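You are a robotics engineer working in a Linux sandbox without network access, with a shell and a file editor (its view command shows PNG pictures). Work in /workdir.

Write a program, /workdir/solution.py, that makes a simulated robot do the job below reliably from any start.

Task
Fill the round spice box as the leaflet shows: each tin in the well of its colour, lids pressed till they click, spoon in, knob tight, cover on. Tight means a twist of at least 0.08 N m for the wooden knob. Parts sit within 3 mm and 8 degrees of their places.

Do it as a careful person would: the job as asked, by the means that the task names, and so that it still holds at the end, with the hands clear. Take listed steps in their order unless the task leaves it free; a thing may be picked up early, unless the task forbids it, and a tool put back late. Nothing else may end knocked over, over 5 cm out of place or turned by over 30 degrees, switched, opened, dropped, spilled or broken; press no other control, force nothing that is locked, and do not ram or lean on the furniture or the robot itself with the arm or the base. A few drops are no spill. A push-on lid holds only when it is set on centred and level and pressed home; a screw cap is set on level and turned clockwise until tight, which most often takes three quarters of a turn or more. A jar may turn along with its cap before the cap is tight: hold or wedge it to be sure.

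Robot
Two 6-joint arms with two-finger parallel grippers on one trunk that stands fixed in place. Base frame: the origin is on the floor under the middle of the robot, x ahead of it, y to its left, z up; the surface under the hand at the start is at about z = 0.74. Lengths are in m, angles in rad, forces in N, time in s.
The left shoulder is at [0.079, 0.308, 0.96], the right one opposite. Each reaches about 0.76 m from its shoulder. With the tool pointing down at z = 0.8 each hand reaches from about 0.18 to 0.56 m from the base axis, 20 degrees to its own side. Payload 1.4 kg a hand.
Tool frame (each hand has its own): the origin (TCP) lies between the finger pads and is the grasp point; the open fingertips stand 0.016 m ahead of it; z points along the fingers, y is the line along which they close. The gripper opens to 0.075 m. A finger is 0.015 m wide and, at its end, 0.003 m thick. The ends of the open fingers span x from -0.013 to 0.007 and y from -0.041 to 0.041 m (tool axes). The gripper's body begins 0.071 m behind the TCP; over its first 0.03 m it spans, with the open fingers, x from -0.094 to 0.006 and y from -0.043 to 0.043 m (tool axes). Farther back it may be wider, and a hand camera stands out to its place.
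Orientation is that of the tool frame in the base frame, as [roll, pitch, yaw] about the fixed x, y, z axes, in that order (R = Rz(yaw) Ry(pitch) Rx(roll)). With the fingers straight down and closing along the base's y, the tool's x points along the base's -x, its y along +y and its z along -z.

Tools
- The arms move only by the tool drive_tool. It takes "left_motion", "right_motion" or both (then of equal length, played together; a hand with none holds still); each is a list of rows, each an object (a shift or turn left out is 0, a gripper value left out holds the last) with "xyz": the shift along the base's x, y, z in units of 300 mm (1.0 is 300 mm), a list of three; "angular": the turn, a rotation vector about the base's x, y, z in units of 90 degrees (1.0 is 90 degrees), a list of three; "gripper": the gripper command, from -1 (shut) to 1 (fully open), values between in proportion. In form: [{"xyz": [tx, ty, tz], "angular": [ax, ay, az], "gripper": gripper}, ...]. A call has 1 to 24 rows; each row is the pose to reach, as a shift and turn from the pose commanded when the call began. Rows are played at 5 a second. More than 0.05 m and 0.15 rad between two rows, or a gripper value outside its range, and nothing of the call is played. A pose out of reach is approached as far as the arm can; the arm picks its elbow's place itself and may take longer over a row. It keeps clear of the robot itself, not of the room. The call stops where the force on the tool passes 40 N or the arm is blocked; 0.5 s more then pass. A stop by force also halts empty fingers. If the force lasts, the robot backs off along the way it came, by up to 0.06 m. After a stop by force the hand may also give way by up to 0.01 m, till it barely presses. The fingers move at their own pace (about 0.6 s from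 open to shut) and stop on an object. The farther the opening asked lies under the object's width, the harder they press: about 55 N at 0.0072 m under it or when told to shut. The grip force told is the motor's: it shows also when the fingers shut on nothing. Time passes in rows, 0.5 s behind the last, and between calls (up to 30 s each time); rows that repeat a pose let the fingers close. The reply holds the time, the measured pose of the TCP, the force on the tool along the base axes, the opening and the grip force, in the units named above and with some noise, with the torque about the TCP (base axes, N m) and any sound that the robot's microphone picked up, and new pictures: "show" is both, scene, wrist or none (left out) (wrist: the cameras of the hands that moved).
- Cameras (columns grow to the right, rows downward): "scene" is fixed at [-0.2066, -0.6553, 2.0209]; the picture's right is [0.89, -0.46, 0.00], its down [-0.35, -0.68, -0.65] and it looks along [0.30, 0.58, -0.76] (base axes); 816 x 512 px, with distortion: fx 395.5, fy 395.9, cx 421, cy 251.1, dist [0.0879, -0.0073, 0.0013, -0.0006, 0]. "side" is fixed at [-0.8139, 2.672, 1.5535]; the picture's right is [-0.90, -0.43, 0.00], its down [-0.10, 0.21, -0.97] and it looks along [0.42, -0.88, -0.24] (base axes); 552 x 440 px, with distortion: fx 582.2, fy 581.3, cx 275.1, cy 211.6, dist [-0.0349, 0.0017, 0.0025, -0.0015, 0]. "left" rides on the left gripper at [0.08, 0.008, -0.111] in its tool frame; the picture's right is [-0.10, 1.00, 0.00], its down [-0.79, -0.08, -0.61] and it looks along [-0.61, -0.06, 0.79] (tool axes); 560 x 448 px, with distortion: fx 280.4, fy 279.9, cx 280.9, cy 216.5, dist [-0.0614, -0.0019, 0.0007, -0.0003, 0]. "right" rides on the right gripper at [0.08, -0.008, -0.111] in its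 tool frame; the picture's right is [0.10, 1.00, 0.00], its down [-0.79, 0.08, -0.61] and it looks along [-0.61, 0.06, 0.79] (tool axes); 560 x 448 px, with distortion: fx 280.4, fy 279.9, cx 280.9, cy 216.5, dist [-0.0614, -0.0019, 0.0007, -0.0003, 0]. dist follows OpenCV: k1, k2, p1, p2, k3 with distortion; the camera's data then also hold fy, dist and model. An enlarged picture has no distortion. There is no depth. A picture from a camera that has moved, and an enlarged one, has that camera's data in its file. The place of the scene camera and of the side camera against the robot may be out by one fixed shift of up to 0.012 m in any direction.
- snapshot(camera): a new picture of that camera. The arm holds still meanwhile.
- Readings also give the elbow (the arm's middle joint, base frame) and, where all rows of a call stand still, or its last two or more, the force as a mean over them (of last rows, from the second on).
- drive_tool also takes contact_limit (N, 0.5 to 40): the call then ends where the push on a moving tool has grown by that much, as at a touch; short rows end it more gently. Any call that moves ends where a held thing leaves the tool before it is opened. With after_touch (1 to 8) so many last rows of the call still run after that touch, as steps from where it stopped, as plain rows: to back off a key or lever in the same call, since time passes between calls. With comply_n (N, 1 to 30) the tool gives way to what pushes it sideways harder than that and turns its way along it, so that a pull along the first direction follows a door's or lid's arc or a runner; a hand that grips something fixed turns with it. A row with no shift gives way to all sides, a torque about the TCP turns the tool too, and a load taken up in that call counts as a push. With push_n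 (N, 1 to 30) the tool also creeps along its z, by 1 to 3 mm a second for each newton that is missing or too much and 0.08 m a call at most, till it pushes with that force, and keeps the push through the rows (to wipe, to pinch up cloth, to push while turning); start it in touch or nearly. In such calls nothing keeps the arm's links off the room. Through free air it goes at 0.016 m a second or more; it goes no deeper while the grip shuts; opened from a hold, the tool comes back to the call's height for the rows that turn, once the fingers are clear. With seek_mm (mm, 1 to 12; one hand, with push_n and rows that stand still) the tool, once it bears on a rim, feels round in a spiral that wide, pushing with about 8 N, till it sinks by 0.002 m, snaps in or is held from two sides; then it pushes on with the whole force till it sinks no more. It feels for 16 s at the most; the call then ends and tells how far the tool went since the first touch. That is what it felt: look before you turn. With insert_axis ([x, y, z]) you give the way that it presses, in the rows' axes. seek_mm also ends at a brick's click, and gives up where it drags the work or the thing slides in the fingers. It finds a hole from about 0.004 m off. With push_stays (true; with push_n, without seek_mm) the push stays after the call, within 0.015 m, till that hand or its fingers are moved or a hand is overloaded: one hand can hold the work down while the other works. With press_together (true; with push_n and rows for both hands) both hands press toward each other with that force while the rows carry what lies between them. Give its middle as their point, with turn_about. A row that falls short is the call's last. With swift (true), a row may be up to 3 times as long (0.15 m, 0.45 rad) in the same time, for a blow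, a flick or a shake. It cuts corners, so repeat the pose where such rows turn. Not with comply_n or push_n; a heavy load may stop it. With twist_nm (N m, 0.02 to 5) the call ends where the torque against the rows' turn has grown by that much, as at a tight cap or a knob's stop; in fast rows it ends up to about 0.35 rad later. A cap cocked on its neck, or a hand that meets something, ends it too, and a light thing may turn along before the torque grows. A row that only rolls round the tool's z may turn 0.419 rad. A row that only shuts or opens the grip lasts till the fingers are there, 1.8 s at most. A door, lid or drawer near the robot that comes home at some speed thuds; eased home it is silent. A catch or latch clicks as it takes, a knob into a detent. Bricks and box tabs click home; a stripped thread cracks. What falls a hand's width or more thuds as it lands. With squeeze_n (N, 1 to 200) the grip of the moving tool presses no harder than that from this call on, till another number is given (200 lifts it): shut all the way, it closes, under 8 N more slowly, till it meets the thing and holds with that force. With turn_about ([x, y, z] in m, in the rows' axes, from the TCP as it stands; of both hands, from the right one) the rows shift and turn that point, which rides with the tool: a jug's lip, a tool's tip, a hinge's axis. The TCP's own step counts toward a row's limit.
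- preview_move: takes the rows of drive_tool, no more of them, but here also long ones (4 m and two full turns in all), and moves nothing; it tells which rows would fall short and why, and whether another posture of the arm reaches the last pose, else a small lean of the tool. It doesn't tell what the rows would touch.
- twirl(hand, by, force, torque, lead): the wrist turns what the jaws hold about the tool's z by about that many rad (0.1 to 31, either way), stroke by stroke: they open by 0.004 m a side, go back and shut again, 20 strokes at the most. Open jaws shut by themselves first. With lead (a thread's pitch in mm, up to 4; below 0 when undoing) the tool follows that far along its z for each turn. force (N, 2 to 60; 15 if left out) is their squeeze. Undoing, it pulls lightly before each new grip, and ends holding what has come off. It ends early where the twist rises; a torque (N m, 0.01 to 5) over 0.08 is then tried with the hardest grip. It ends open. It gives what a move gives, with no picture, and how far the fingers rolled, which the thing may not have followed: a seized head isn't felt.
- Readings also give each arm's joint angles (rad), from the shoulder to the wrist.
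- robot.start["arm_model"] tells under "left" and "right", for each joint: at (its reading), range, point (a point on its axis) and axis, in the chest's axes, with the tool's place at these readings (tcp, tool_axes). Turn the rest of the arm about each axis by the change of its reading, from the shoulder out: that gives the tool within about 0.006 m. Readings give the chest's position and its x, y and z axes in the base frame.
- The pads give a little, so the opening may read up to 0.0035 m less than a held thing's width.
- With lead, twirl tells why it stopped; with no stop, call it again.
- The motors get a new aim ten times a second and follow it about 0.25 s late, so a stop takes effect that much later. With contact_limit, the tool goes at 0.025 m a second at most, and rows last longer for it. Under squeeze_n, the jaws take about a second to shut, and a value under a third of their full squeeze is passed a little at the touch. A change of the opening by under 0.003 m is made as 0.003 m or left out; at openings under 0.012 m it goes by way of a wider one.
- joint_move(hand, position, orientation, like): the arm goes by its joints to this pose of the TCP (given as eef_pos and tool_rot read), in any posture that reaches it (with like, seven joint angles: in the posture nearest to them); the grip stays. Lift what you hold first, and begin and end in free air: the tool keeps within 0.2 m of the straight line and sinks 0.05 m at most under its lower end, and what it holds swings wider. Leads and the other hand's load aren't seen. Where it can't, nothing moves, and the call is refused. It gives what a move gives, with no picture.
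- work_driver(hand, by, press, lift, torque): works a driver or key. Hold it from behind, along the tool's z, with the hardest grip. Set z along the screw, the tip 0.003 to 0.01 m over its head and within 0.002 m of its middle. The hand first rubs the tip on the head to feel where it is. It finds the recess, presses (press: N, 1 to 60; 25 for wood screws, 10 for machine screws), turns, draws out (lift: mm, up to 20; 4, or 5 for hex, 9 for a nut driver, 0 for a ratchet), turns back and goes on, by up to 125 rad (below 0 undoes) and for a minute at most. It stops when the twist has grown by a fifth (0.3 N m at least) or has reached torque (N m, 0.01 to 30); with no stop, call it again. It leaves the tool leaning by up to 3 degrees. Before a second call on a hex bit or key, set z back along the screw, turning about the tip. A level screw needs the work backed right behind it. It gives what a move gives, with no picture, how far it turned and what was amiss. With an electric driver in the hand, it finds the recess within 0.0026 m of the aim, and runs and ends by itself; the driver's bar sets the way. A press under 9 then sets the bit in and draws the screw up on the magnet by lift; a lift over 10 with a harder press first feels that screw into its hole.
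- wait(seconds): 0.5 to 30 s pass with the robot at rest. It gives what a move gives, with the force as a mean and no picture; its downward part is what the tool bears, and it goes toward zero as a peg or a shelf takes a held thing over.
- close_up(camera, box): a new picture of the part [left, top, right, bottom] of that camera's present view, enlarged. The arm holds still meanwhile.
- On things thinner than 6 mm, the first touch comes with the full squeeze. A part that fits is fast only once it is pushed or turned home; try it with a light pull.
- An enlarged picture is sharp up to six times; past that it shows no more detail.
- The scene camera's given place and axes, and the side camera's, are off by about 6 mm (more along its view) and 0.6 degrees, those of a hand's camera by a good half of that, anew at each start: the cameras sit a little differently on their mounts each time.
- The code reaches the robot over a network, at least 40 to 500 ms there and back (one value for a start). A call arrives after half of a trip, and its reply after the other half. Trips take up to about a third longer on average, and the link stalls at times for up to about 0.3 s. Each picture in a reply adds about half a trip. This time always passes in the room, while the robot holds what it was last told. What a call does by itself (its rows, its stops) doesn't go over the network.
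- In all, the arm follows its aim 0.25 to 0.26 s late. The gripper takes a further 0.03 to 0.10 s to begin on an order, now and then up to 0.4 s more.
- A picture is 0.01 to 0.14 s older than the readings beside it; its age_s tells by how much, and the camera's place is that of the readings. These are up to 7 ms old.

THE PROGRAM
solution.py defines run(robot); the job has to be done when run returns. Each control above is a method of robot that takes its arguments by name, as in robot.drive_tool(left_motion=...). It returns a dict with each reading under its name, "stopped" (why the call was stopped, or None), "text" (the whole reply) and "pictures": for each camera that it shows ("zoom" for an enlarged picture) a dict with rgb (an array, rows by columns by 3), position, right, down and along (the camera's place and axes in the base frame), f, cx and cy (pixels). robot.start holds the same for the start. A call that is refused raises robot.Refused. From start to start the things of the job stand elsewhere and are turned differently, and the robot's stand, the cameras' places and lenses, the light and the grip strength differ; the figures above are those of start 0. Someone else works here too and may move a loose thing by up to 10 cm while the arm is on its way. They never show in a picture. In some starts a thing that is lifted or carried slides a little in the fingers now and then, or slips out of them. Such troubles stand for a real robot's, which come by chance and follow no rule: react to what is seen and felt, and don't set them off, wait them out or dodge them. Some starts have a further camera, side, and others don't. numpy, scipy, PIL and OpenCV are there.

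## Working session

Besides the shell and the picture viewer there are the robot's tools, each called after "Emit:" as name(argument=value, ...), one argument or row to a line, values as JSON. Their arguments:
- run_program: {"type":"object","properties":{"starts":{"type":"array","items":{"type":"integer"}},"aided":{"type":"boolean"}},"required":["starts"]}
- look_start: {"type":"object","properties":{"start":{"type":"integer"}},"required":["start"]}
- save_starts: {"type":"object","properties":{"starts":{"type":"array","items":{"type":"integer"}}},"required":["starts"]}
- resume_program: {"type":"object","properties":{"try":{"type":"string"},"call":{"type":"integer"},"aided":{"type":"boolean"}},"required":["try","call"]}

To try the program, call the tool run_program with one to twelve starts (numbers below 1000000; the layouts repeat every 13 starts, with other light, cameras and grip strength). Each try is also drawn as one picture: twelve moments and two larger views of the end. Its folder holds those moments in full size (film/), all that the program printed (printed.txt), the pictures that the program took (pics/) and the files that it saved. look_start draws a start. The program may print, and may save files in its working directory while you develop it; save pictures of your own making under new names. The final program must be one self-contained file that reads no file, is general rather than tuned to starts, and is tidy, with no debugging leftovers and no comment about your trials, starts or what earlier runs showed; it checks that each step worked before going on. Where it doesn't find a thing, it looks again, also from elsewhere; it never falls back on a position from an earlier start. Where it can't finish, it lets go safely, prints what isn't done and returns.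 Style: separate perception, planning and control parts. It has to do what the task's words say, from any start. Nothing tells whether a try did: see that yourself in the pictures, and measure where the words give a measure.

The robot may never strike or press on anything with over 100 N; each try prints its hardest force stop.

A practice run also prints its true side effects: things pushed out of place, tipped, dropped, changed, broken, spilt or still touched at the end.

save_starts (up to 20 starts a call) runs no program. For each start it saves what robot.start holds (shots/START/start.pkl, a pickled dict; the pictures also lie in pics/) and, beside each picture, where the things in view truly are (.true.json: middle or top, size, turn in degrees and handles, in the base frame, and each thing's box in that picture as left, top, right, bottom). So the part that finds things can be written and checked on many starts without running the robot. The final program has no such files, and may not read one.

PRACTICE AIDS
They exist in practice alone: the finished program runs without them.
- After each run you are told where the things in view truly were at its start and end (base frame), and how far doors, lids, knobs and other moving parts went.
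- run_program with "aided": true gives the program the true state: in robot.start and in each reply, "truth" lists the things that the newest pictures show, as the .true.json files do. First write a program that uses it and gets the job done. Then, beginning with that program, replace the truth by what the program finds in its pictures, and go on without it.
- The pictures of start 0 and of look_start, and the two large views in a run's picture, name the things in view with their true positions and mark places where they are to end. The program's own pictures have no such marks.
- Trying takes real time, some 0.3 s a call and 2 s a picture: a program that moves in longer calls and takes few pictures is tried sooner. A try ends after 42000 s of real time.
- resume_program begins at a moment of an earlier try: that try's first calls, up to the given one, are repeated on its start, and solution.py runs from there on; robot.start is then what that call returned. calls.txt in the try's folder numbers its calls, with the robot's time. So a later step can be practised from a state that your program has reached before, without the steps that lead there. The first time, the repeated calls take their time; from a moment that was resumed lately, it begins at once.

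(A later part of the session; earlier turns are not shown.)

Emit:
run_program(
  starts=[175,176,177,179,180,181,186,184],
)

```text
start 175: the program ran to its end; ended at 1245 s after 547 calls; force stops 0; side effects: none; picture: runs/035_start175/film.png
truly, at the start (base frame, m): round spice box middle [0.449, -0.032, 0.755], turned -87.0 degrees; turmeric tin middle [0.458, 0.317, 0.765], turned -90.0 degrees; chili tin middle [0.224, 0.165, 0.761], turned -82.0 degrees; salt tin middle [0.555, 0.271, 0.765], turned -140.0 degrees; mint tin middle [0.252, -0.099, 0.761], turned -31.0 degrees; cumin tin middle [0.558, 0.475, 0.761], turned -137.0 degrees; mustard tin middle [0.458, 0.235, 0.765], turned -90.0 degrees; coriander tin middle [0.536, 0.153, 0.765], turned -90.0 degrees; spice spoon middle [0.424, -0.494, 0.777], turned -87.0 degrees; glazed box cover middle [0.456, -0.357, 0.779], turned -87.0 degrees; clear lid middle [0.38, 0.235, 0.755], turned -90.0 degrees; clear lid middle [0.345, 0.156, 0.755], turned -169.0 degrees; clear lid middle [0.411, 0.388, 0.753], turned 110.0 degrees; clear lid middle [0.302, 0.235, 0.755], turned -90.0 degrees; clear lid middle [0.294, 0.048, 0.751], turned 45.0 degrees; clear lid middle [0.289, -0.412, 0.759], turned 0.0 degrees
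truly, at the end (base frame, m): round spice box middle [0.449, -0.032, 0.755], turned -87.0 degrees; turmeric tin middle [0.449, -0.032, 0.767], turned -128.0 degrees; chili tin middle [0.452, -0.09, 0.767], turned -73.0 degrees; salt tin middle [0.5, -0.058, 0.767], turned 169.0 degrees; mint tin middle [0.497, -0.001, 0.767], turned -49.0 degrees; cumin tin middle [0.446, 0.026, 0.767], turned 153.0 degrees; mustard tin middle [0.398, -0.005, 0.767], turned -78.0 degrees; coriander tin middle [0.4, -0.063, 0.767], turned -122.0 degrees; spice spoon middle [0.373, -0.036, 0.775], turned -89.0 degrees; glazed box cover middle [0.448, -0.032, 0.793], turned -166.0 degrees; clear lid middle [0.446, 0.026, 0.794], turned -118.0 degrees; clear lid middle [0.5, -0.058, 0.794], turned 165.0 degrees; clear lid middle [0.398, -0.005, 0.794], turned 53.0 degrees; clear lid middle [0.452, -0.09, 0.794], turned -132.0 degrees; clear lid middle [0.449, -0.032, 0.794], turned 22.0 degrees; clear lid middle [0.4, -0.063, 0.794], turned 61.0 degrees
The spice box is filled and covered.
calls 547 real s 1539 cpu 136

start 176: the program ran to its end; ended at 855 s after 499 calls; force stops 0; side effects: none; picture: runs/035_start176/film.png
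truly, at the start (base frame, m): round spice box middle [0.519, 0.055, 0.755], turned -81.0 degrees; turmeric tin middle [0.508, 0.417, 0.765], turned -90.0 degrees; chili tin middle [0.486, 0.51, 0.761], turned 102.0 degrees; salt tin middle [0.435, 0.429, 0.765], turned -132.0 degrees; mint tin middle [0.337, 0.118, 0.761], turned -152.0 degrees; cumin tin middle [0.594, 0.319, 0.765], turned -161.0 degrees; mustard tin middle [0.508, 0.335, 0.765], turned -90.0 degrees; coriander tin middle [0.731, 0.327, 0.761], turned 152.0 degrees; spice spoon middle [0.479, -0.368, 0.777], turned -89.0 degrees; glazed box cover middle [0.517, -0.232, 0.779], turned -89.0 degrees; clear lid middle [0.371, 0.529, 0.751], turned -24.0 degrees; clear lid middle [0.43, 0.253, 0.755], turned -90.0 degrees; clear lid middle [0.352, 0.417, 0.755], turned -90.0 degrees; clear lid middle [0.506, 0.232, 0.755], turned -81.0 degrees; clear lid middle [0.358, 0.289, 0.755], turned -176.0 degrees; clear lid middle [0.288, -0.023, 0.751], turned -37.0 degrees
truly, at the end (base frame, m): round spice box middle [0.519, 0.055, 0.755], turned -81.0 degrees; turmeric tin middle [0.52, 0.054, 0.767], turned -132.0 degrees; chili tin middle [0.529, -0.003, 0.767], turned -17.0 degrees; salt tin middle [0.574, 0.035, 0.767], turned 167.0 degrees; mint tin middle [0.564, 0.092, 0.767], turned -120.0 degrees; cumin tin middle [0.51, 0.112, 0.767], turned 150.0 degrees; mustard tin middle [0.465, 0.076, 0.767], turned -90.0 degrees; coriander tin middle [0.475, 0.018, 0.767], turned -16.0 degrees; spice spoon middle [0.397, -0.039, 0.745], turned -50.0 degrees; glazed box cover middle [0.517, -0.232, 0.779], turned -89.0 degrees; clear lid middle [0.465, 0.076, 0.794], turned -94.0 degrees; clear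 lid middle [0.564, 0.092, 0.794], turned -98.0 degrees; clear lid middle [0.529, -0.003, 0.794], turned -141.0 degrees; clear lid middle [0.52, 0.054, 0.794], turned -103.0 degrees; clear lid middle [0.51, 0.112, 0.794], turned 164.0 degrees; clear lid middle [0.574, 0.035, 0.794], turned -9.0 degrees
Trouble: the left arm stopped: stopped in row 10 (left hand): the held thing left the tool; the commanded pose is now the measured one.
Trouble: the spoon could not be lined up.
Trouble: no room for the right hand with the spoon.
Trouble: no room for the right hand with the spoon.
Trouble: no room for the right hand with the spoon.
Trouble: no room for the right hand with the spoon.
Trouble: no room for the right hand with the spoon.
Trouble: no room for the right hand with the spoon.
Trouble: no room for the right hand with the spoon.
Not done: the spoon, the knob, the cover.
calls 499 real s 1165 cpu 134

start 177: the program ran to its end; ended at 1263 s after 601 calls; force stops 0; side effects: none; picture: runs/035_start177/film.png
truly, at the start (base frame, m): round spice box middle [0.499, 0.009, 0.755], turned -88.0 degrees; turmeric tin middle [0.508, 0.417, 0.765], turned -90.0 degrees; chili tin middle [0.43, 0.417, 0.765], turned -90.0 degrees; salt tin middle [0.625, 0.526, 0.761], turned -13.0 degrees; mint tin middle [0.342, -0.044, 0.761], turned 168.0 degrees; cumin tin middle [0.585, 0.393, 0.765], turned -15.0 degrees; mustard tin middle [0.508, 0.335, 0.765], turned -90.0 degrees; coriander tin middle [0.548, 0.532, 0.761], turned -172.0 degrees; spice spoon middle [0.49, -0.374, 0.777], turned -91.0 degrees; glazed box cover middle [0.532, -0.239, 0.779], turned -91.0 degrees; clear lid middle [0.78, 0.316, 0.751], turned 0.0 degrees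; clear lid middle [0.698, 0.299, 0.751], turned 46.0 degrees; clear lid middle [0.359, 0.488, 0.753], turned 155.0 degrees; clear lid middle [0.319, 0.078, 0.751], turned -36.0 degrees; clear lid middle [0.415, 0.26, 0.755], turned -62.0 degrees; clear lid middle [0.489, -0.505, 0.751], turned -118.0 degrees
truly, at the end (base frame, m): round spice box middle [0.5, 0.009, 0.755], turned -88.0 degrees; turmeric tin middle [0.5, 0.009, 0.767], turned -129.0 degrees; chili tin middle [0.502, -0.049, 0.767], turned 149.0 degrees; salt tin middle [0.552, -0.018, 0.767], turned -92.0 degrees; mint tin middle [0.548, 0.04, 0.767], turned -151.0 degrees; cumin tin middle [0.498, 0.067, 0.767], turned -84.0 degrees; mustard tin middle [0.448, 0.036, 0.767], turned -90.0 degrees; coriander tin middle [0.45, -0.021, 0.767], turned 129.0 degrees; spice spoon middle [0.424, 0.006, 0.775], turned -89.0 degrees; glazed box cover middle [0.501, 0.009, 0.793], turned -163.0 degrees; clear lid middle [0.502, -0.049, 0.794], turned -39.0 degrees; clear lid middle [0.498, 0.067, 0.794], turned 19.0 degrees; clear lid middle [0.448, 0.036, 0.794], turned 75.0 degrees; clear lid middle [0.5, 0.009, 0.794], turned -33.0 degrees; clear lid middle [0.548, 0.04, 0.794], turned -80.0 degrees; clear lid middle [0.45, -0.021, 0.794], turned -66.0 degrees
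Trouble: the lid did not click.
The spice box is filled and covered.
calls 601 real s 1645 cpu 152

start 179: the program ran to its end; ended at 1211 s after 548 calls; force stops 0; side effects: none; picture: runs/035_start179/film.png
truly, at the start (base frame, m): round spice box middle [0.419, -0.042, 0.755], turned -84.0 degrees; turmeric tin middle [0.408, 0.317, 0.765], turned -90.0 degrees; chili tin middle [0.583, 0.482, 0.761], turned 131.0 degrees; salt tin middle [0.683, 0.271, 0.761], turned -70.0 degrees; mint tin middle [0.223, -0.125, 0.761], turned 143.0 degrees; cumin tin middle [0.325, 0.305, 0.765], turned 123.0 degrees; mustard tin middle [0.408, 0.235, 0.765], turned -90.0 degrees; coriander tin middle [0.479, 0.162, 0.765], turned -18.0 degrees; spice spoon middle [0.372, -0.497, 0.777], turned -92.0 degrees; glazed box cover middle [0.418, -0.364, 0.779], turned -92.0 degrees; clear lid middle [0.455, 0.459, 0.751], turned -72.0 degrees; clear lid middle [0.316, 0.47, 0.751], turned 28.0 degrees; clear lid middle [0.336, 0.165, 0.755], turned 120.0 degrees; clear lid middle [0.208, -0.002, 0.751], turned -77.0 degrees; clear lid middle [0.253, 0.188, 0.755], turned -76.0 degrees; clear lid middle [0.191, -0.218, 0.751], turned 74.0 degrees
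truly, at the end (base frame, m): round spice box middle [0.419, -0.042, 0.755], turned -84.0 degrees; turmeric tin middle [0.419, -0.042, 0.767], turned -134.0 degrees; chili tin middle [0.426, -0.1, 0.767], turned 7.0 degrees; salt tin middle [0.472, -0.065, 0.767], turned -114.0 degrees; mint tin middle [0.465, -0.007, 0.767], turned -124.0 degrees; cumin tin middle [0.412, 0.016, 0.767], turned 70.0 degrees; mustard tin middle [0.365, -0.019, 0.767], turned -75.0 degrees; coriander tin middle [0.372, -0.077, 0.767], turned -142.0 degrees; spice spoon middle [0.344, -0.05, 0.775], turned -84.0 degrees; glazed box cover middle [0.419, -0.042, 0.793], turned -162.0 degrees; clear lid middle [0.426, -0.1, 0.794], turned -145.0 degrees; clear lid middle [0.372, -0.077, 0.794], turned -56.0 degrees; clear lid middle [0.465, -0.007, 0.794], turned 116.0 degrees; clear lid middle [0.419, -0.042, 0.794], turned -150.0 degrees; clear lid middle [0.472, -0.065, 0.794], turned -120.0 degrees; clear lid middle [0.412, 0.016, 0.794], turned -159.0 degrees
The spice box is filled and covered.
calls 548 real s 1506 cpu 132

start 180: the program ran to its end; ended at 1067 s after 561 calls; force stops 0; side effects: none; picture: runs/035_start180/film.png
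truly, at the start (base frame, m): round spice box middle [0.457, -0.053, 0.755], turned -81.0 degrees; turmeric tin middle [0.458, 0.367, 0.765], turned -90.0 degrees; chili tin middle [0.378, 0.461, 0.761], turned -118.0 degrees; salt tin middle [0.497, 0.445, 0.761], turned 9.0 degrees; mint tin middle [0.701, 0.247, 0.761], turned -121.0 degrees; cumin tin middle [0.536, 0.285, 0.765], turned -90.0 degrees; mustard tin middle [0.458, 0.285, 0.765], turned -90.0 degrees; coriander tin middle [0.378, 0.364, 0.765], turned -161.0 degrees; spice spoon middle [0.414, -0.43, 0.777], turned -94.0 degrees; glazed box cover middle [0.463, -0.298, 0.779], turned -94.0 degrees; clear lid middle [0.383, 0.26, 0.755], turned 3.0 degrees; clear lid middle [0.452, 0.183, 0.755], turned -22.0 degrees; clear lid middle [0.232, 0.386, 0.753], turned -132.0 degrees; clear lid middle [0.342, 0.183, 0.755], turned -99.0 degrees; clear lid middle [0.295, 0.075, 0.751], turned -41.0 degrees; clear lid middle [0.349, -0.436, 0.759], turned 172.0 degrees
truly, at the end (base frame, m): round spice box middle [0.457, -0.053, 0.755], turned -81.0 degrees; turmeric tin middle [0.457, -0.054, 0.767], turned -142.0 degrees; chili tin middle [0.466, -0.111, 0.767], turned 123.0 degrees; salt tin middle [0.511, -0.075, 0.767], turned -51.0 degrees; mint tin middle [0.502, -0.017, 0.767], turned -132.0 degrees; cumin tin middle [0.448, 0.004, 0.767], turned -139.0 degrees; mustard tin middle [0.404, -0.032, 0.767], turned -79.0 degrees; coriander tin middle [0.411, -0.09, 0.767], turned 120.0 degrees; spice spoon middle [0.383, -0.065, 0.775], turned -83.0 degrees; glazed box cover middle [0.457, -0.053, 0.793], turned -156.0 degrees; clear lid middle [0.448, 0.004, 0.794], turned -27.0 degrees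; clear lid middle [0.502, -0.017, 0.794], turned -53.0 degrees; clear lid middle [0.411, -0.09, 0.794], turned -112.0 degrees; clear lid middle [0.511, -0.075, 0.794], turned -130.0 degrees; clear lid middle [0.457, -0.054, 0.794], turned -73.0 degrees; clear lid middle [0.404, -0.032, 0.794], turned -125.0 degrees
The spice box is filled and covered.
calls 561 real s 1452 cpu 179

start 181: the program ran to its end; ended at 1055 s after 531 calls; force stops 0; side effects: none; picture: runs/035_start181/film.png
truly, at the start (base frame, m): round spice box middle [0.415, -0.099, 0.755], turned -84.0 degrees; turmeric tin middle [0.408, 0.317, 0.765], turned -90.0 degrees; chili tin middle [0.33, 0.317, 0.765], turned -90.0 degrees; salt tin middle [0.486, 0.24, 0.765], turned -74.0 degrees; mint tin middle [0.62, 0.424, 0.761], turned -161.0 degrees; cumin tin middle [0.425, 0.438, 0.761], turned 14.0 degrees; mustard tin middle [0.408, 0.235, 0.765], turned -90.0 degrees; coriander tin middle [0.368, 0.158, 0.765], turned 61.0 degrees; spice spoon middle [0.388, -0.461, 0.777], turned -90.0 degrees; glazed box cover middle [0.427, -0.326, 0.779], turned -90.0 degrees; clear lid middle [0.324, 0.478, 0.751], turned -134.0 degrees; clear lid middle [0.309, 0.047, 0.751], turned 0.0 degrees; clear lid middle [0.239, 0.223, 0.755], turned 80.0 degrees; clear lid middle [0.221, 0.031, 0.751], turned -61.0 degrees; clear lid middle [0.323, 0.234, 0.755], turned -171.0 degrees; clear lid middle [0.331, -0.504, 0.756], turned 112.0 degrees
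truly, at the end (base frame, m): round spice box middle [0.415, -0.099, 0.755], turned -83.0 degrees; turmeric tin middle [0.416, -0.099, 0.767], turned -139.0 degrees; chili tin middle [0.422, -0.158, 0.767], turned -119.0 degrees; salt tin middle [0.468, -0.122, 0.767], turned -106.0 degrees; mint tin middle [0.462, -0.065, 0.767], turned -173.0 degrees; cumin tin middle [0.409, -0.042, 0.767], turned -59.0 degrees; mustard tin middle [0.362, -0.077, 0.767], turned 127.0 degrees; coriander tin middle [0.369, -0.134, 0.767], turned 40.0 degrees; spice spoon middle [0.34, -0.109, 0.775], turned -84.0 degrees; glazed box cover middle [0.415, -0.099, 0.793], turned 166.0 degrees; clear lid middle [0.369, -0.134, 0.794], turned 134.0 degrees; clear lid middle [0.416, -0.099, 0.794], turned -21.0 degrees; clear lid middle [0.409, -0.042, 0.794], turned 36.0 degrees; clear lid middle [0.462, -0.065, 0.794], turned -14.0 degrees; clear lid middle [0.468, -0.122, 0.794], turned 146.0 degrees; clear lid middle [0.422, -0.158, 0.794], turned 169.0 degrees
The spice box is filled and covered.
calls 531 real s 1377 cpu 120

start 186: the program ran to its end; ended at 1004 s after 527 calls; force stops 0; side effects: none; picture: runs/035_start186/film.png
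truly, at the start (base frame, m): round spice box middle [0.435, 0.022, 0.755], turned -87.0 degrees; turmeric tin middle [0.455, 0.409, 0.765], turned -87.0 degrees; chili tin middle [0.447, 0.248, 0.765], turned 167.0 degrees; salt tin middle [0.373, 0.335, 0.765], turned -103.0 degrees; mint tin middle [0.551, 0.265, 0.765], turned -96.0 degrees; cumin tin middle [0.537, 0.331, 0.765], turned -87.0 degrees; mustard tin middle [0.459, 0.327, 0.765], turned -87.0 degrees; coriander tin middle [0.407, 0.56, 0.761], turned 117.0 degrees; spice spoon middle [0.432, -0.364, 0.777], turned -91.0 degrees; glazed box cover middle [0.474, -0.229, 0.779], turned -91.0 degrees; clear lid middle [0.63, 0.46, 0.751], turned 1.0 degrees; clear lid middle [0.271, -0.015, 0.751], turned 24.0 degrees; clear lid middle [0.543, 0.4, 0.755], turned -73.0 degrees; clear lid middle [0.232, 0.323, 0.753], turned 29.0 degrees; clear lid middle [0.281, 0.094, 0.751], turned 75.0 degrees; clear lid middle [0.265, -0.16, 0.759], turned 179.0 degrees
truly, at the end (base frame, m): round spice box middle [0.435, 0.022, 0.755], turned -87.0 degrees; turmeric tin middle [0.435, 0.023, 0.767], turned -140.0 degrees; chili tin middle [0.438, -0.035, 0.767], turned 71.0 degrees; salt tin middle [0.487, -0.004, 0.767], turned -152.0 degrees; mint tin middle [0.484, 0.053, 0.767], turned -98.0 degrees; cumin tin middle [0.433, 0.08, 0.767], turned -146.0 degrees; mustard tin middle [0.384, 0.049, 0.767], turned -87.0 degrees; coriander tin middle [0.386, -0.009, 0.767], turned -60.0 degrees; spice spoon middle [0.36, 0.017, 0.775], turned -89.0 degrees; glazed box cover middle [0.435, 0.022, 0.793], turned 176.0 degrees; clear lid middle [0.384, 0.049, 0.794], turned -50.0 degrees; clear lid middle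 [0.435, 0.023, 0.794], turned 3.0 degrees; clear lid middle [0.438, -0.035, 0.794], turned -125.0 degrees; clear lid middle [0.433, 0.08, 0.794], turned -81.0 degrees; clear lid middle [0.484, 0.053, 0.794], turned 96.0 degrees; clear lid middle [0.487, -0.004, 0.794], turned 135.0 degrees
Trouble: the turmeric is not where it was.
The spice box is filled and covered.
calls 527 real s 1345 cpu 130

start 184: the program ran to its end; ended at 1305 s after 622 calls; force stops 0; side effects: none; picture: runs/035_start184/film.png
truly, at the start (base frame, m): round spice box middle [0.531, -0.094, 0.755], turned -113.0 degrees; turmeric tin middle [0.558, 0.317, 0.765], turned -90.0 degrees; chili tin middle [0.473, 0.249, 0.765], turned 98.0 degrees; salt tin middle [0.601, 0.397, 0.761], turned -24.0 degrees; mint tin middle [0.558, 0.153, 0.765], turned -90.0 degrees; cumin tin middle [0.434, 0.463, 0.761], turned 145.0 degrees; mustard tin middle [0.558, 0.235, 0.765], turned -90.0 degrees; coriander tin middle [0.638, 0.177, 0.765], turned 22.0 degrees; spice spoon middle [0.539, -0.48, 0.777], turned -90.0 degrees; glazed box cover middle [0.579, -0.345, 0.779], turned -90.0 degrees; clear lid middle [0.387, 0.335, 0.755], turned -67.0 degrees; clear lid middle [0.352, -0.124, 0.751], turned -84.0 degrees; clear lid middle [0.351, -0.015, 0.751], turned 26.0 degrees; clear lid middle [0.331, 0.199, 0.753], turned -167.0 degrees; clear lid middle [0.482, 0.158, 0.755], turned 109.0 degrees; clear lid middle [0.364, -0.337, 0.759], turned 130.0 degrees
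truly, at the end (base frame, m): round spice box middle [0.532, -0.093, 0.755], turned -113.0 degrees; turmeric tin middle [0.532, -0.094, 0.767], turned -133.0 degrees; chili tin middle [0.51, -0.147, 0.767], turned 55.0 degrees; salt tin middle [0.567, -0.14, 0.767], turned -18.0 degrees; mint tin middle [0.589, -0.087, 0.767], turned -110.0 degrees; cumin tin middle [0.555, -0.041, 0.767], turned 63.0 degrees; mustard tin middle [0.497, -0.047, 0.767], turned -112.0 degrees; coriander tin middle [0.474, -0.1, 0.767], turned -11.0 degrees; spice spoon middle [0.463, -0.064, 0.775], turned -115.0 degrees; glazed box cover middle [0.532, -0.094, 0.793], turned -113.0 degrees; clear lid middle [0.474, -0.1, 0.794], turned -120.0 degrees; clear lid middle [0.532, -0.094, 0.794], turned -86.0 degrees; clear lid middle [0.589, -0.087, 0.794], turned 3.0 degrees; clear lid middle [0.51, -0.147, 0.794], turned 149.0 degrees; clear lid middle [0.567, -0.14, 0.794], turned 76.0 degrees; clear lid middle [0.555, -0.041, 0.794], turned 164.0 degrees
Trouble: the cover is not where it was.
The spice box is filled and covered.
calls 622 real s 1690 cpu 146
```

```bash
cd /workdir && ls && ls runs 2>/dev/null | tail -12; wc -l src/*.py; cat dev/log.py
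```

```text
dev
pics
runs
shots
solution.py
src
start0
v
034_start159
034_start165
034_start168
034_start171
035_start175
035_start176
035_start177
035_start179
035_start180
035_start181
035_start184
035_start186
   103 src/00_head.py
   258 src/10_shapes.py
   305 src/20_fit.py
   299 src/22_find.py
   436 src/30_plan.py
   247 src/40_arm.py
   197 src/45_crew.py
   407 src/50_job.py
  2252 total
import sys; sys.path.insert(0,'/workdir/dev')
from vis import *
np.set_printoptions(precision=1,suppress=True,linewidth=220)
def f2(a): return np.array2string(np.array(a),precision=2,suppress_small=True,max_line_width=200)
def show(run,lo=0,hi=99999,tags=None):
    for n in notes(run):
        if not lo<=n[0]<=hi or (tags and n[1] not in tags): continue
        c,t,*a=n
        if t=='call':
            if tags: print(c,a[0],'t',a[2].get('time_s'),[l for l in a[2]['text'].split('\n') if not l.startswith(('left','right','chest','time'))])
        elif t in('look','calibrate'): pass
        elif t=='follow':
            if tags: print(c,t,a[0][0],f2(a[1]),a[2].astype(int),a[4])
        elif t=='discover':
            if tags or a[4] is None: print(c,t,a[1],'%.2f'%a[2],a[3]['p']/MM,a[4] and a[4]['shape'])
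        elif t=='scene':
            if tags: print(c,[(x['name'] or x['shape'],*(x['p']/MM).round().astype(int).tolist()) for x in a[0]])
        elif t=='plan': print(c,t,a[0]['name'] or a[0]['shape'],a[0]['p']/MM,a[1],'%.0f'%a[2],a[3] and a[3]['p']/MM)
        elif t in('inspect','held','base','seated'):
            d=a[2]['p']-a[1]['p']; print(c,t,a[1]['name'] or a[1]['shape'],'m %.2f n %d'%(a[2]['match'],a[2]['count']),'d',d/MM,'lean',turn_between(UP,a[2]['R'][:,2])[:2]/DEG)
        elif t=='gripped': print(c,t,a[0],'w %.1f'%(a[1]/MM),'pinch at',(P(a[2]).place(PINCH)-a[3]['p'])/MM,'q',(inverse(a[0],P(a[2]))/DEG).round())
        elif t=='knob': print(c,t,'%.2f %.2f'%(a[1]['match'],a[2]['match']),a[3])
        elif t=='jog': print(c,t,f2(a[1]),'->',f2(a[2]))
        elif t=='stopped': print(c,t,*a[:2])
        else: print(c,t,*a)
if __name__=='__main__':
    a=sys.argv; show(a[1],int(a[2]) if a[2:] else 0,int(a[3]) if a[3:] else 99999,a[4].split(',') if a[4:] else None)
```

```bash
cd /workdir && cat src/50_job.py
```

```text
PRESSES = (12, 18, 24, 30, 35, 35)  # rising forces with which a lid is pressed until it clicks
TIGHT = 0.14                        # twist beyond that of the loose knob, well over what is asked
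FARTHEST_GRIP = 0.68                # from an arm's base, for a lid
FILLING = (0, 1, 6, 2, 5, 3, 4)     # the order of the wells


class Job:
    """The steps of the job."""

    def __init__(self, robot):
        self.crew = Crew(robot)
        self.scene = self.crew.scene
        self.wells = []     # the spice of each well
        self.sights = []    # views of the part that is being lined up
        self.troubles = Trouble, robot.Refused
        self.patience = 20  # how many more tries may fail

    # ---- taking and putting down

    def find(self, shape, name=None):
        """A loose part of that kind, at best one that is held; it is searched for if none is known."""
        def known():
            return [part for part in self.scene.loose(shape) if name in (None, part.name)
                    and (shape is not TIN or self.scene.count(TIN) == PARTS[TIN])]

        if not self.crew.search(known):
            raise Trouble(f"no {name or shape.name} is to be seen")
        part = min(known(), key=lambda part: (self.crew.holder(part) is None, part.tries // 2,
                                              apart(part.pose.p, self.scene.box.pose.p)))
        part.tries += 1
        return part

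    def fetch(self, thing, seat):
        """Takes a part with a grip that suits its seat.  Returns the arm that holds it."""
        for _ in range(6):
            if arm := self.crew.holder(thing):
                return arm
            try:
                grip, spot = plan_grip(self.scene, thing, seat)
            except Trouble:
                self.scene.lose(thing.seat or thing)    # so that it is looked for anew
                raise
            note("plan", thing, grip.hand, grip.tilt / DEG, spot)  #D
            arm = self.crew.arms[grip.hand]
            try:
                self.reach(arm, thing, grip.in_hand(thing.shape))
                self.close_on(arm, thing)
            except Trouble:
                self.scene.misses.append((grip, thing.pose.p))
                raise
            self.scene.take_up(thing)
            arm.move(arm.pose.raised(28 * MM))
            if spot is not None:
                self.set_down(arm, spot)
        raise Trouble(f"no grip on the {thing} suits its seat")

    def draw_nearer(self, lid):
        """Drags a lid within reach of a grip."""
        arm = min(self.crew.arms.values(), key=lambda arm: apart(ARM_BASE[arm.hand], lid.pose.p))
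        if apart(ARM_BASE[arm.hand], lid.pose.p) > FARTHEST_GRIP:
            poses, planned = plan_drag(self.scene, arm.hand, lid), lid.pose.p
            arm.grip(0)
            self.crew.travel(arm, poses[0].raised(30 * MM))
            self.crew.inspect(arm, lid)
            first, last = (pose.moved(lid.pose.p - planned) for pose in poses)
            arm.move(first.raised(8 * MM))
            arm.move(first.raised(-3 * MM), 0.03, free=False)
            arm.follow([line(arm.pose, last.raised(-3 * MM))], 0.04, False, 2)
            lid.pose = lid.pose.moved(last.p - first.p)
            arm.move(arm.pose.raised(30 * MM), free=False)

    def tool_for(self, arm, thing, pose, in_hand, fitting=False, near=None):
        obstacles = self.scene.obstacles(thing)
        obstacles.floor = min(obstacles.floor, thing.shape.lowest(pose))
        tool = best_tool(arm.hand, thing.shape, pose, in_hand, obstacles, fitting, near, daring=1.0)[1]
        if tool is None:
            raise Trouble(f"no room for the {arm.hand} hand with the {thing}")
        return tool

    def reach(self, arm, thing, in_hand):
        """Brings the open fingers round a part."""
        hold = HOLDS[thing.shape]
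        arm.open(hold.width + REACHING)
        grasp = self.tool_for(arm, thing, thing.pose, in_hand)
        for _ in range(3):
            planned = grasp
            self.crew.travel(arm, grasp.raised(max(64 * MM - hold.height, 32 * MM)))
            self.crew.inspect(arm, thing)
            grasp = self.tool_for(arm, thing, thing.pose, in_hand, near=planned)
            if np.linalg.norm(turn_of(grasp.R @ planned.R.T)) < 20 * DEG:
                break
        above = grasp.raised(24 * MM)
        arm.follow([line(arm.pose, above), line(above, grasp)], 0.06)
        arm.settle(grasp, PINCH, (2.5 * MM, 3 * DEG, 10 * DEG))

    def close_on(self, arm, thing, effort=1.0):
        hold = HOLDS[thing.shape]
        arm.grip(0, effort * hold.squeeze)
        note("gripped", arm.hand, arm.width, arm.pose, thing)  #D
        if arm.is_empty or abs(arm.width - hold.width + 1.5 * MM) > 3.5 * MM:
            arm.grip(hold.width + REACHING)
            raise Trouble(f"the fingers did not close on the {thing}")
        in_hand = arm.pose.inverse() @ thing.pose
        if thing.shape.has_yaw:     # the pads have turned it flat
            across = in_hand.R[:, 1]
            in_hand = in_hand.moved(0, turn_between(across, (0, np.sign(across[1]), 0)))
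        in_hand.p[1] -= in_hand.place(hold.height * UP)[1]
        arm.load, arm.in_hand = thing, in_hand

    def release(self, arm, play):
        thing = arm.load
        arm.bear()
        self.scene.move(thing, arm.pose @ arm.in_hand)
        arm.load = None
        arm.grip(HOLDS[thing.shape].width + play)

    def set_down(self, arm, spot):
        thing = arm.load
        tool = self.tool_for(arm, thing, spot, arm.in_hand)
        self.crew.travel(arm, tool.raised(18 * MM))
        arm.move(tool.raised(-11 * MM), 0.03, free=False)
        self.release(arm, REACHING)
        if spot.lean > 0:
            thing.pose = thing.shape.settled(thing.pose)
        arm.move(arm.pose.raised(28 * MM))

    # ---- fitting

    def sight(self, arm, base, seat, shift):
        """Measures the held part and what takes it.  Returns the seat's pose."""
        thing, scene = arm.load, self.scene
        guess = arm.pose @ arm.in_hand
        skins = [pose.place(thing.shape.skin) for pose in (guess, base.pose @ seat)]
        view = arm.look_at(np.vstack(skins), 30 * MM)
        self.sights.append(view)
        scene.move(thing, guess)
        held = fit_held(self.sights, thing, scene.without(thing))
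        note("held", view, thing, held)  #D
        if held.match < 0.42:
            raise Trouble(f"the {thing} is not seen in the hand")
        scene.move(thing, held.pose)
        arm.in_hand = arm.pose.inverse() @ held.pose
        self.crew.measure(view, base, shift)
        return base.pose @ seat

    def line_up(self, arm, base, seat):
        """Brings the held part just over its seat, and into the seat's mouth.  Returns the tool pose
        that takes it home."""
        thing, hold, self.sights = arm.load, HOLDS[arm.load.shape], []
        for _ in range(3):
            tool = self.tool_for(arm, thing, base.pose @ seat, arm.in_hand, fitting=True)
            self.crew.travel(arm, tool.raised(hold.hover), 0.2)
            planned = arm.in_hand
            pose = self.sight(arm, base, seat, 4 * MM)
            if np.linalg.norm(arm.in_hand.p - planned.p) < 4 * MM and arm.in_hand.axis @ planned.axis > 0.995:
                break

        def tool_over(height):
            held = arm.pose @ arm.in_hand
            R = pose.R if thing.shape.has_yaw else turn(turn_between(held.axis, pose.axis)) @ held.R
            return Pose(pose.place(height * UP), R) @ arm.in_hand.inverse()

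        for step in range(14):
            foot = arm.pose.place(arm.in_hand.p)
            gap = pose.local(foot)[2] - hold.depth
            tolerance = np.array([0.85 * MM, hold.lean, 6 * DEG]) * (1 + 0.1 * step)
            if not MM < gap < 12 * MM or apart(foot, pose.p) > 8 * MM:
                swing = jacobian(arm.hand, arm.joints, foot)[:3, 1]
                arm.move(tool_over(hold.depth).moved(5 * MM * swing / swing[2]), 0.04)
            elif arm.correct(tool_over(hold.depth), arm.in_hand.p, tolerance, dipping=True):
                arm.heard = ""
                arm.dip(gap + min(hold.depth, 7 * MM))
                note("dipped", pose.local(arm.pose.place(arm.in_hand.p)) / MM)  #D
                return tool_over(0)
            pose = self.sight(arm, base, seat, 1.5 * MM)
        raise Trouble(f"the {thing} could not be lined up")

    def lower_in(self, arm, base, seat):
        """Lowers the held part to the bottom of its seat.  If it meets the rim instead, that shows how far
        from the camera it truly is, and it is lined up anew."""
        depth = HOLDS[arm.load.shape].depth
        for _ in range(4):
            home = self.line_up(arm, base, seat)
            arm.move(home.raised(-3 * MM), 0.04, free=False)
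            if arm.pose.p[2] < home.p[2] + depth / 2:
                return
            arm.bear(1.5, arm.in_hand.p)
            pose = self.sight(arm, base, seat, 1.5 * MM)
            gap = np.clip(pose.local(arm.pose.place(arm.in_hand.p))[2] - depth + 0.5 * MM, -6 * MM, 6 * MM)
            ray = arm.in_hand.p - arm.mount.p
            note("rim", gap / MM, pose.local(arm.pose.place(arm.in_hand.p)) / MM)  #D
            arm.in_hand = arm.in_hand.moved(-gap * ray / (arm.pose.R @ ray)[2])
            arm.move(arm.pose.raised(depth))
        raise Trouble(f"the {arm.load} does not go in")

    def leave_in(self, arm, base, seat):
        """Lets go of a part that was put in, and checks it against its seat."""
        thing, scene = arm.load, self.scene
        self.release(arm, RELEASING)
        arm.move(arm.pose.raised(28 * MM))
        scene.move(thing, base.pose @ seat)
        for view in self.crew.views_of(arm, thing):
            self.crew.measure(view, base, 3 * MM)
            scene.move(thing, base.pose @ seat)
            fit = fit_seated(view, thing, HOLDS[thing.shape].depth, scene.without(thing))
            note("seated", view, thing, fit)  #D
            if sits(fit, thing.pose):
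                thing.seat = base
                return
        scene.move(thing, fit.pose)
        if fit.match < SURE:
            scene.lose(thing)
        raise Trouble(f"the {thing} does not sit in its place")

    def press(self, arm, forces):
        """Presses the held part down, ever harder until it clicks.  Tells whether it did."""
        for force in forces:
            if "snap" not in arm.heard:
                arm.bear(force, arm.in_hand.p)
                note("pressed", force, arm.heard, arm.readings[f"{arm.hand}_contact_force"])  #D
        return "snap" in arm.heard

    def screw(self, arm, cover, angle, force, parts):
        """Turns the held knob clockwise, bearing down so that the cover stays.  Yields the twist
        after each part of the stroke."""
        stroke = spin(arm.hand, arm.pose, arm.pose.place(arm.in_hand.p), -angle,
                      self.scene.obstacles(cover))
        ends = np.linspace(0, len(stroke) - 1, parts + 1).round().astype(int)
        for first, last in zip(ends, ends[1:]):
            if last > first:
                arm.follow([stroke[first:last + 1]], 0.14, False, force)
                note("screw", force, arm.twist)  #D
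                yield arm.twist

    def wind_back(self, arm, knob, cover, grip):
        """Lets go of the knob, turns the open hand back round it, and measures how high it stands."""
        scene = self.scene
        self.release(arm, 20 * MM)
        tool = Pose(knob.pose.p, turn((arm.pose.yaw + np.pi) * UP)) @ grip.in_hand(KNOB).inverse()
        arm.follow([[arm.pose, *spin(arm.hand, tool, knob.pose.p, 4.5, scene.obstacles(cover))]], 0.14)
        view = arm.look()
        fit = fit_loose(view, KNOB, knob.pose, [], 3 * MM)
        under = max((fit_loose(view, COVER, cover.pose, [knob], k * MM) for k in (1.5, 4, 8)),
                    key=lambda fit: fit.match)
        offset = (under.pose @ KNOB_SEAT).local(fit.pose.p)
        note("knob", view, fit, under, offset / MM)  #D
        if under.match < 0.5:
            scene.lose(cover)
            raise Trouble("the cover is not where it was")
        cover.pose, knob.pose = under.pose, fit.pose
        if fit.match < 0.5 or np.hypot(*offset[:2]) > 7 * MM:
            knob.seat, knob.lost = None, fit.match < 0.5
            raise Trouble("the knob is not on its stud")
        return offset[2]

    # ---- the steps

    def look_round(self):
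        self.wells = self.crew.calibrate()
        self.crew.survey()

    def put_tin(self, well):
        box, seat = self.scene.box, WELL_SEATS[well]
        arm = self.fetch(self.find(TIN, self.wells[well]), box.pose @ seat)
        self.lower_in(arm, box, seat)
        self.leave_in(arm, box, seat)

    def put_lid(self, well):
        box, seat = self.scene.box, WELL_SEATS[well] @ LID_SEAT
        lid = self.find(LID)
        self.draw_nearer(lid)
        arm = self.fetch(lid, box.pose @ seat)
        self.line_up(arm, box, seat)
        if not self.press(arm, PRESSES):
            raise Trouble("the lid did not click")
        self.leave_in(arm, box, seat)

    def put_spoon(self):
        scene, box = self.scene, self.scene.box
        if not scene.count(SPOON):
            holder = self.find(HOLDER)
            scene.things.append(Thing(SPOON, Pose(holder.pose.p, SPOON_SEAT.R), seat=holder))
        if not self.crew.search(lambda: scene.of(SPOON)):
            raise Trouble("the spoon is not to be seen")
        arm = self.fetch(scene.of(SPOON)[0], box.pose @ SPOON_SEAT)
        self.lower_in(arm, box, SPOON_SEAT)
        self.leave_in(arm, box, SPOON_SEAT)

    def put_knob(self):
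        scene, cover = self.scene, self.find(COVER)
        if scene.fitted(cover):
            knob, = scene.fitted(cover)
            grip, _ = plan_grip(scene, knob, knob.pose)
            arm = self.crew.arms[grip.hand]
            self.reach(arm, knob, grip.in_hand(KNOB))
            self.close_on(arm, knob)
        else:
            knob = self.find(KNOB)
            arm = self.fetch(knob, cover.pose @ KNOB_SEAT)
            self.line_up(arm, cover, KNOB_SEAT)
            knob.seat, grip = cover, Grip(arm.hand, np.pi - arm.pose.lean)
        loose, strained, effort, heights = [[0.1], [0.1], [0.1]], 0, 1.0, [8 * MM] * 3
        for _ in range(30):
            twists = []
            for twist, usual in zip(self.screw(arm, cover, 4.5, 7 * effort, 3), loose):
                twists.append(twist)
                strained = strained + 1 if twist > np.median(usual) + TIGHT else 0
                if strained >= 2:
                    break
            heights.append(height := self.wind_back(arm, knob, cover, grip))
            if min(heights[-2:]) > 8.5 * MM:
                knob.seat = None
                raise Trouble("the knob does not catch on its stud")
            stalled = heights[-4] - height < 0.7 * MM
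            if strained >= 2 and height < (3 if stalled else 1) * MM:
                return self.crew.back_off(arm)
            if height > 0.5 * MM:
                strained = 0
                for twist, usual in zip(twists, loose):
                    usual.append(twist)
            elif height < -0.2 * MM:
                effort = min(effort + 0.2, 1.8)
            self.close_on(arm, knob, effort)
        raise Trouble("the knob does not get tight")

    def put_cover(self):
        box, cover = self.scene.box, self.find(COVER)
        arm = self.fetch(cover, box.pose @ COVER_SEAT)
        arm.move(self.line_up(arm, box, COVER_SEAT).raised(-2 * MM), 0.03, free=False)
        self.press(arm, (8, 16))
        next(self.screw(arm, cover, 8 * DEG, 5, 1), None)
        self.leave_in(arm, box, COVER_SEAT)

    # ---- the whole

    def recover(self, keep):
        """Brings the working hand clear after a trouble.  It keeps its load, or else puts it down."""
        scene = self.scene
        for arm in self.crew.arms.values():
            if arm in self.crew.parked and arm.load is None:
                continue
            with suppress(*self.troubles):
                arm.bear()
            if arm.load is not None and arm.is_empty:
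                scene.move(arm.load, arm.pose @ arm.in_hand)
                scene.lose(arm.load)
                arm.load = None
            elif arm.load is not None and arm.load.seat is not None:
                self.release(arm, REACHING)
            self.crew.back_off(arm)
            arm.take_over()
            if arm.load is not None and not keep:
                self.set_down(arm, resting_place(scene, arm.hand, arm.load, arm.in_hand))

    def attempt(self, step):
        """Does a step, with further tries if need be.  Tells whether it is done."""
        for keep in (True, False, True, False)[:self.patience]:
            try:
                for base in self.scene.things:
                    if base.lost and base.shape in (BOX, COVER):
                        self.crew.relocate(base)
                step()
                checkpoint(self)  #D
                return True
            except self.troubles as trouble:
                print(f"Trouble: {trouble}.")
                self.patience -= 1
                note("trouble", str(trouble))  #D
            try:
                self.recover(keep or any(map(self.crew.holder, self.scene.of(SPOON))))   # it can't stand
            except self.troubles as trouble:
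                print(f"Trouble while recovering: {trouble}.")
                note("trouble", str(trouble))  #D
        return False

    def stages(self):
        """The steps by name, in stages; within a stage their order is free."""
        return [{"finding the parts": self.look_round},
                {f"the tin of well {well + 1}": partial(self.put_tin, well) for well in FILLING},
                {f"the lid of well {well + 1}": partial(self.put_lid, well) for well in FILLING},
                {"the spoon": self.put_spoon}, {"the knob": self.put_knob}, {"the cover": self.put_cover}]

    def work(self, stages):
        """Does the stages in their order.  Returns the names of the steps that are not done."""
        for k, stage in enumerate(stages):
            for _ in range(2):
                stage = {name: step for name, step in stage.items() if not self.attempt(step)}
            if stage:
                return [name for rest in (stage, *stages[k + 1:]) for name in rest]
        return []

    def clear_hands(self):
        for _ in range(3):
            try:
                self.recover(keep=False)
                for arm in self.crew.arms.values():
                    self.crew.park(arm)
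                return
            except self.troubles as trouble:
                print(f"Trouble while clearing the hands: {trouble}.")


def run(robot):
    job = Job(robot)
    undone = job.work(job.stages())
    job.clear_hands()
    print(f"Not done: {', '.join(undone)}." if undone else "The spice box is filled and covered.")
```

```bash
cd /workdir && python dev/log.py 035_start176 0 99999 trouble; cat dev/spoonfit.py; cat dev/pics.py; cat dev/events.py; cat dev/spoons.py
```

```text
230 trouble the left arm stopped: stopped in row 10 (left hand): the held thing left the tool; the commanded pose is now the measured one
441 trouble the spoon could not be lined up
475 trouble no room for the right hand with the spoon
478 trouble no room for the right hand with the spoon
481 trouble no room for the right hand with the spoon
483 trouble no room for the right hand with the spoon
485 trouble no room for the right hand with the spoon
487 trouble no room for the right hand with the spoon
489 trouble no room for the right hand with the spoon
import sys; sys.path.insert(0,'/workdir/dev')
from vis import *
np.set_printoptions(precision=1,suppress=True,linewidth=220)
def groups(lo='025'):
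    for run in sorted(os.listdir('/workdir/runs')):
        if run<lo or not os.path.exists(f'/workdir/runs/{run}/notes.pkl'): continue
        G=[]
        for n in notes(run):
            if n[1]=='gripped' and G: break
            if n[1]=='dipped' and G: break
            if n[1]=='held' and n[3]['shape']=='spoon': G.append(n)
        if G: yield run,G[:9]
def tip(v,pose):
    # foot as seen across the ray, mm
    c=v.pose.local(pose.p); return c[:2]/c[2]*0.185/MM
def spread_of(v,pose,shift=(0.8,0.5,0.8),rot=(1.2,3,1)):
    s=leeway(np.array(shift)*MM,np.array(rot)*DEG,v.tool.R)
    s[:3]+=np.cross(s[3:].T,pose.place(SPOON.height/2*UP)-v.tool.place(PINCH)).T
    return s
if __name__=='__main__':
  for run,G in groups():
    ih=Pose(*G[0][2]['tool']).inverse()@P(G[0][3]); a=[];b=[]
    for n in G:
        v=view(run,n[2]); g=v.tool@ih
        f=fit_nearest(v,Thing(SPOON,g),[(g,spread_of(v,g))],[])
        a.append((*(tip(v,P(n[4]))-tip(v,g)),n[4]['match'])); b.append((*(tip(v,f.pose)-tip(v,g)),f.match,(turn_of(f.pose.R@g.R.T)@v.tool.R)[1]/DEG))
    a,b=np.array(a),np.array(b)
    print(run[1:].replace('start',''),'old v',a[:,1],'| new u %.1f..%.1f v'%(b[:,0].min(),b[:,0].max()),b[:,1],'m %.2f..%.2f'%(b[:,2].min(),b[:,2].max()),'swing %.0f..%.0f'%(b[:,3].min(),b[:,3].max()),flush=True)
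import sys; sys.path.insert(0,'/workdir/dev')
from vis import *
def draw(run,call,tag,k=1.0,which=-1,dotted=True):
    n=[n for n in notes(run) if n[0]==call and n[1]==tag][which]; v=view(run,n[2]); im=bgr(v,0.7,k)
    if tag=='discover':
        if n[6]: dots(im,v,*outline(v,SH[n[6]['shape']],P(n[6]),(),8/k),k)
        return label(im,f'{call} {n[3]} {n[4]:.2f}')
    if tag=='look': return label(im,f'{call}')
    if tag=='knob': return label(im,f'{call}')
    sh=SH[n[3]['shape']]
    if dotted: dots(im,v,*outline(v,sh,P(n[4]),[TH(t) for t in n[5]+n[6]] if tag=='base' else (),10/k),k)
    return label(im,f"{run[4:]} {call} {tag} m{n[4]['match']:.2f} n{n[4]['count']}")
if __name__=='__main__':
    ims=[]
    for a in sys.argv[2:]:
        r,c,t,*w=a.split(':'); ims.append(draw(r,int(c),t,which=int(w[0]) if w else -1))
    mont(ims,int(sys.argv[1]),'v/a.png',(400,320) if int(sys.argv[1])>3 else None)
import sys; sys.path.insert(0,'/workdir/dev')
from vis import *
np.set_printoptions(precision=0)
for run in sorted(os.listdir('/workdir/runs')):
    if run<sys.argv[1] or not os.path.exists(f'/workdir/runs/{run}/notes.pkl'): continue
    N=notes(run); k=0; out=[]
    for n in N:
        if n[1]=='gripped': k+=1; g=n
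        if n[1]=='trouble' and 'left the tool' in n[2]: out.append(f"DROP#{k}:{g[5]['shape']}+{n[0]-g[0]}")
        elif n[1]=='trouble' and 'not where' in n[2]: out.append(f"moved#{k}:{n[2].split()[1]}")
        elif n[1]=='trouble' and len(sys.argv)>2: out.append(f'{n[0]}:{n[2]}')
        if n[1]=='held':
            d=np.linalg.norm(n[4]['p']-n[3]['p'])/MM; a=np.arccos(min(1,n[4]['R'][:,2]@n[3]['R'][:,2]))/DEG
            if d>5 or a>6: out.append(f"slid#{k}@{n[0]}:{n[3]['shape']} {d:.0f}mm {a:.0f}deg")
    print(run,k,*out)
import sys; sys.path.insert(0,'/workdir/dev')
from vis import *
np.set_printoptions(precision=1,suppress=True,linewidth=200)
kind=sys.argv[2] if sys.argv[2:] else 'spoon'; SEAT={'spoon':SPOON_SEAT,'cover':COVER_SEAT}[kind]
for run in sorted(os.listdir('/workdir/runs')):
    if run<sys.argv[1] or not os.path.exists(f'/workdir/runs/{run}/notes.pkl'): continue
    N=notes(run); C=calls(run); held=None
    for i,n in enumerate(N):
        if n[1]=='held': held=n
        if n[1]=='gripped': g=n
        if n[1]=='base': base=n
        if n[1]=='calibrate': offs=n[5]
        if n[1]=='dipped' and held[3]['shape']==kind:
            h=g[2]; tool=Pose(*held[2]['tool']); ih=tool.inverse()@P(held[4]); seat=P(base[4])@SEAT
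            ih0=P(g[4]).inverse()@P(g[5])
            fr=Pose(seat.p,turn((heading(tool.R[:,1])-np.pi/2)*UP)); fr=Pose(seat.p,turn(turn_between(UP,seat.axis))@fr.R)
            def at(c):
                t=forward(h,inverse(h,tool_pose(C[c][4],h))+offs[h][0])@ih; return fr.local(t.p)/MM,(t.axis@fr.R)[:2]/DEG
            s=next((m for m in N[i:] if m[1]=='seated'),None)
            print(run[2:].replace('start',''),'tilt %2.0f'%(180-tool.lean/DEG),'pre',fr.local(held[4]['p'])/MM,'dip',at(n[0])[0],'in',*at(n[0]+1),'m %.2f'%s[4]['match'] if s else '')
```

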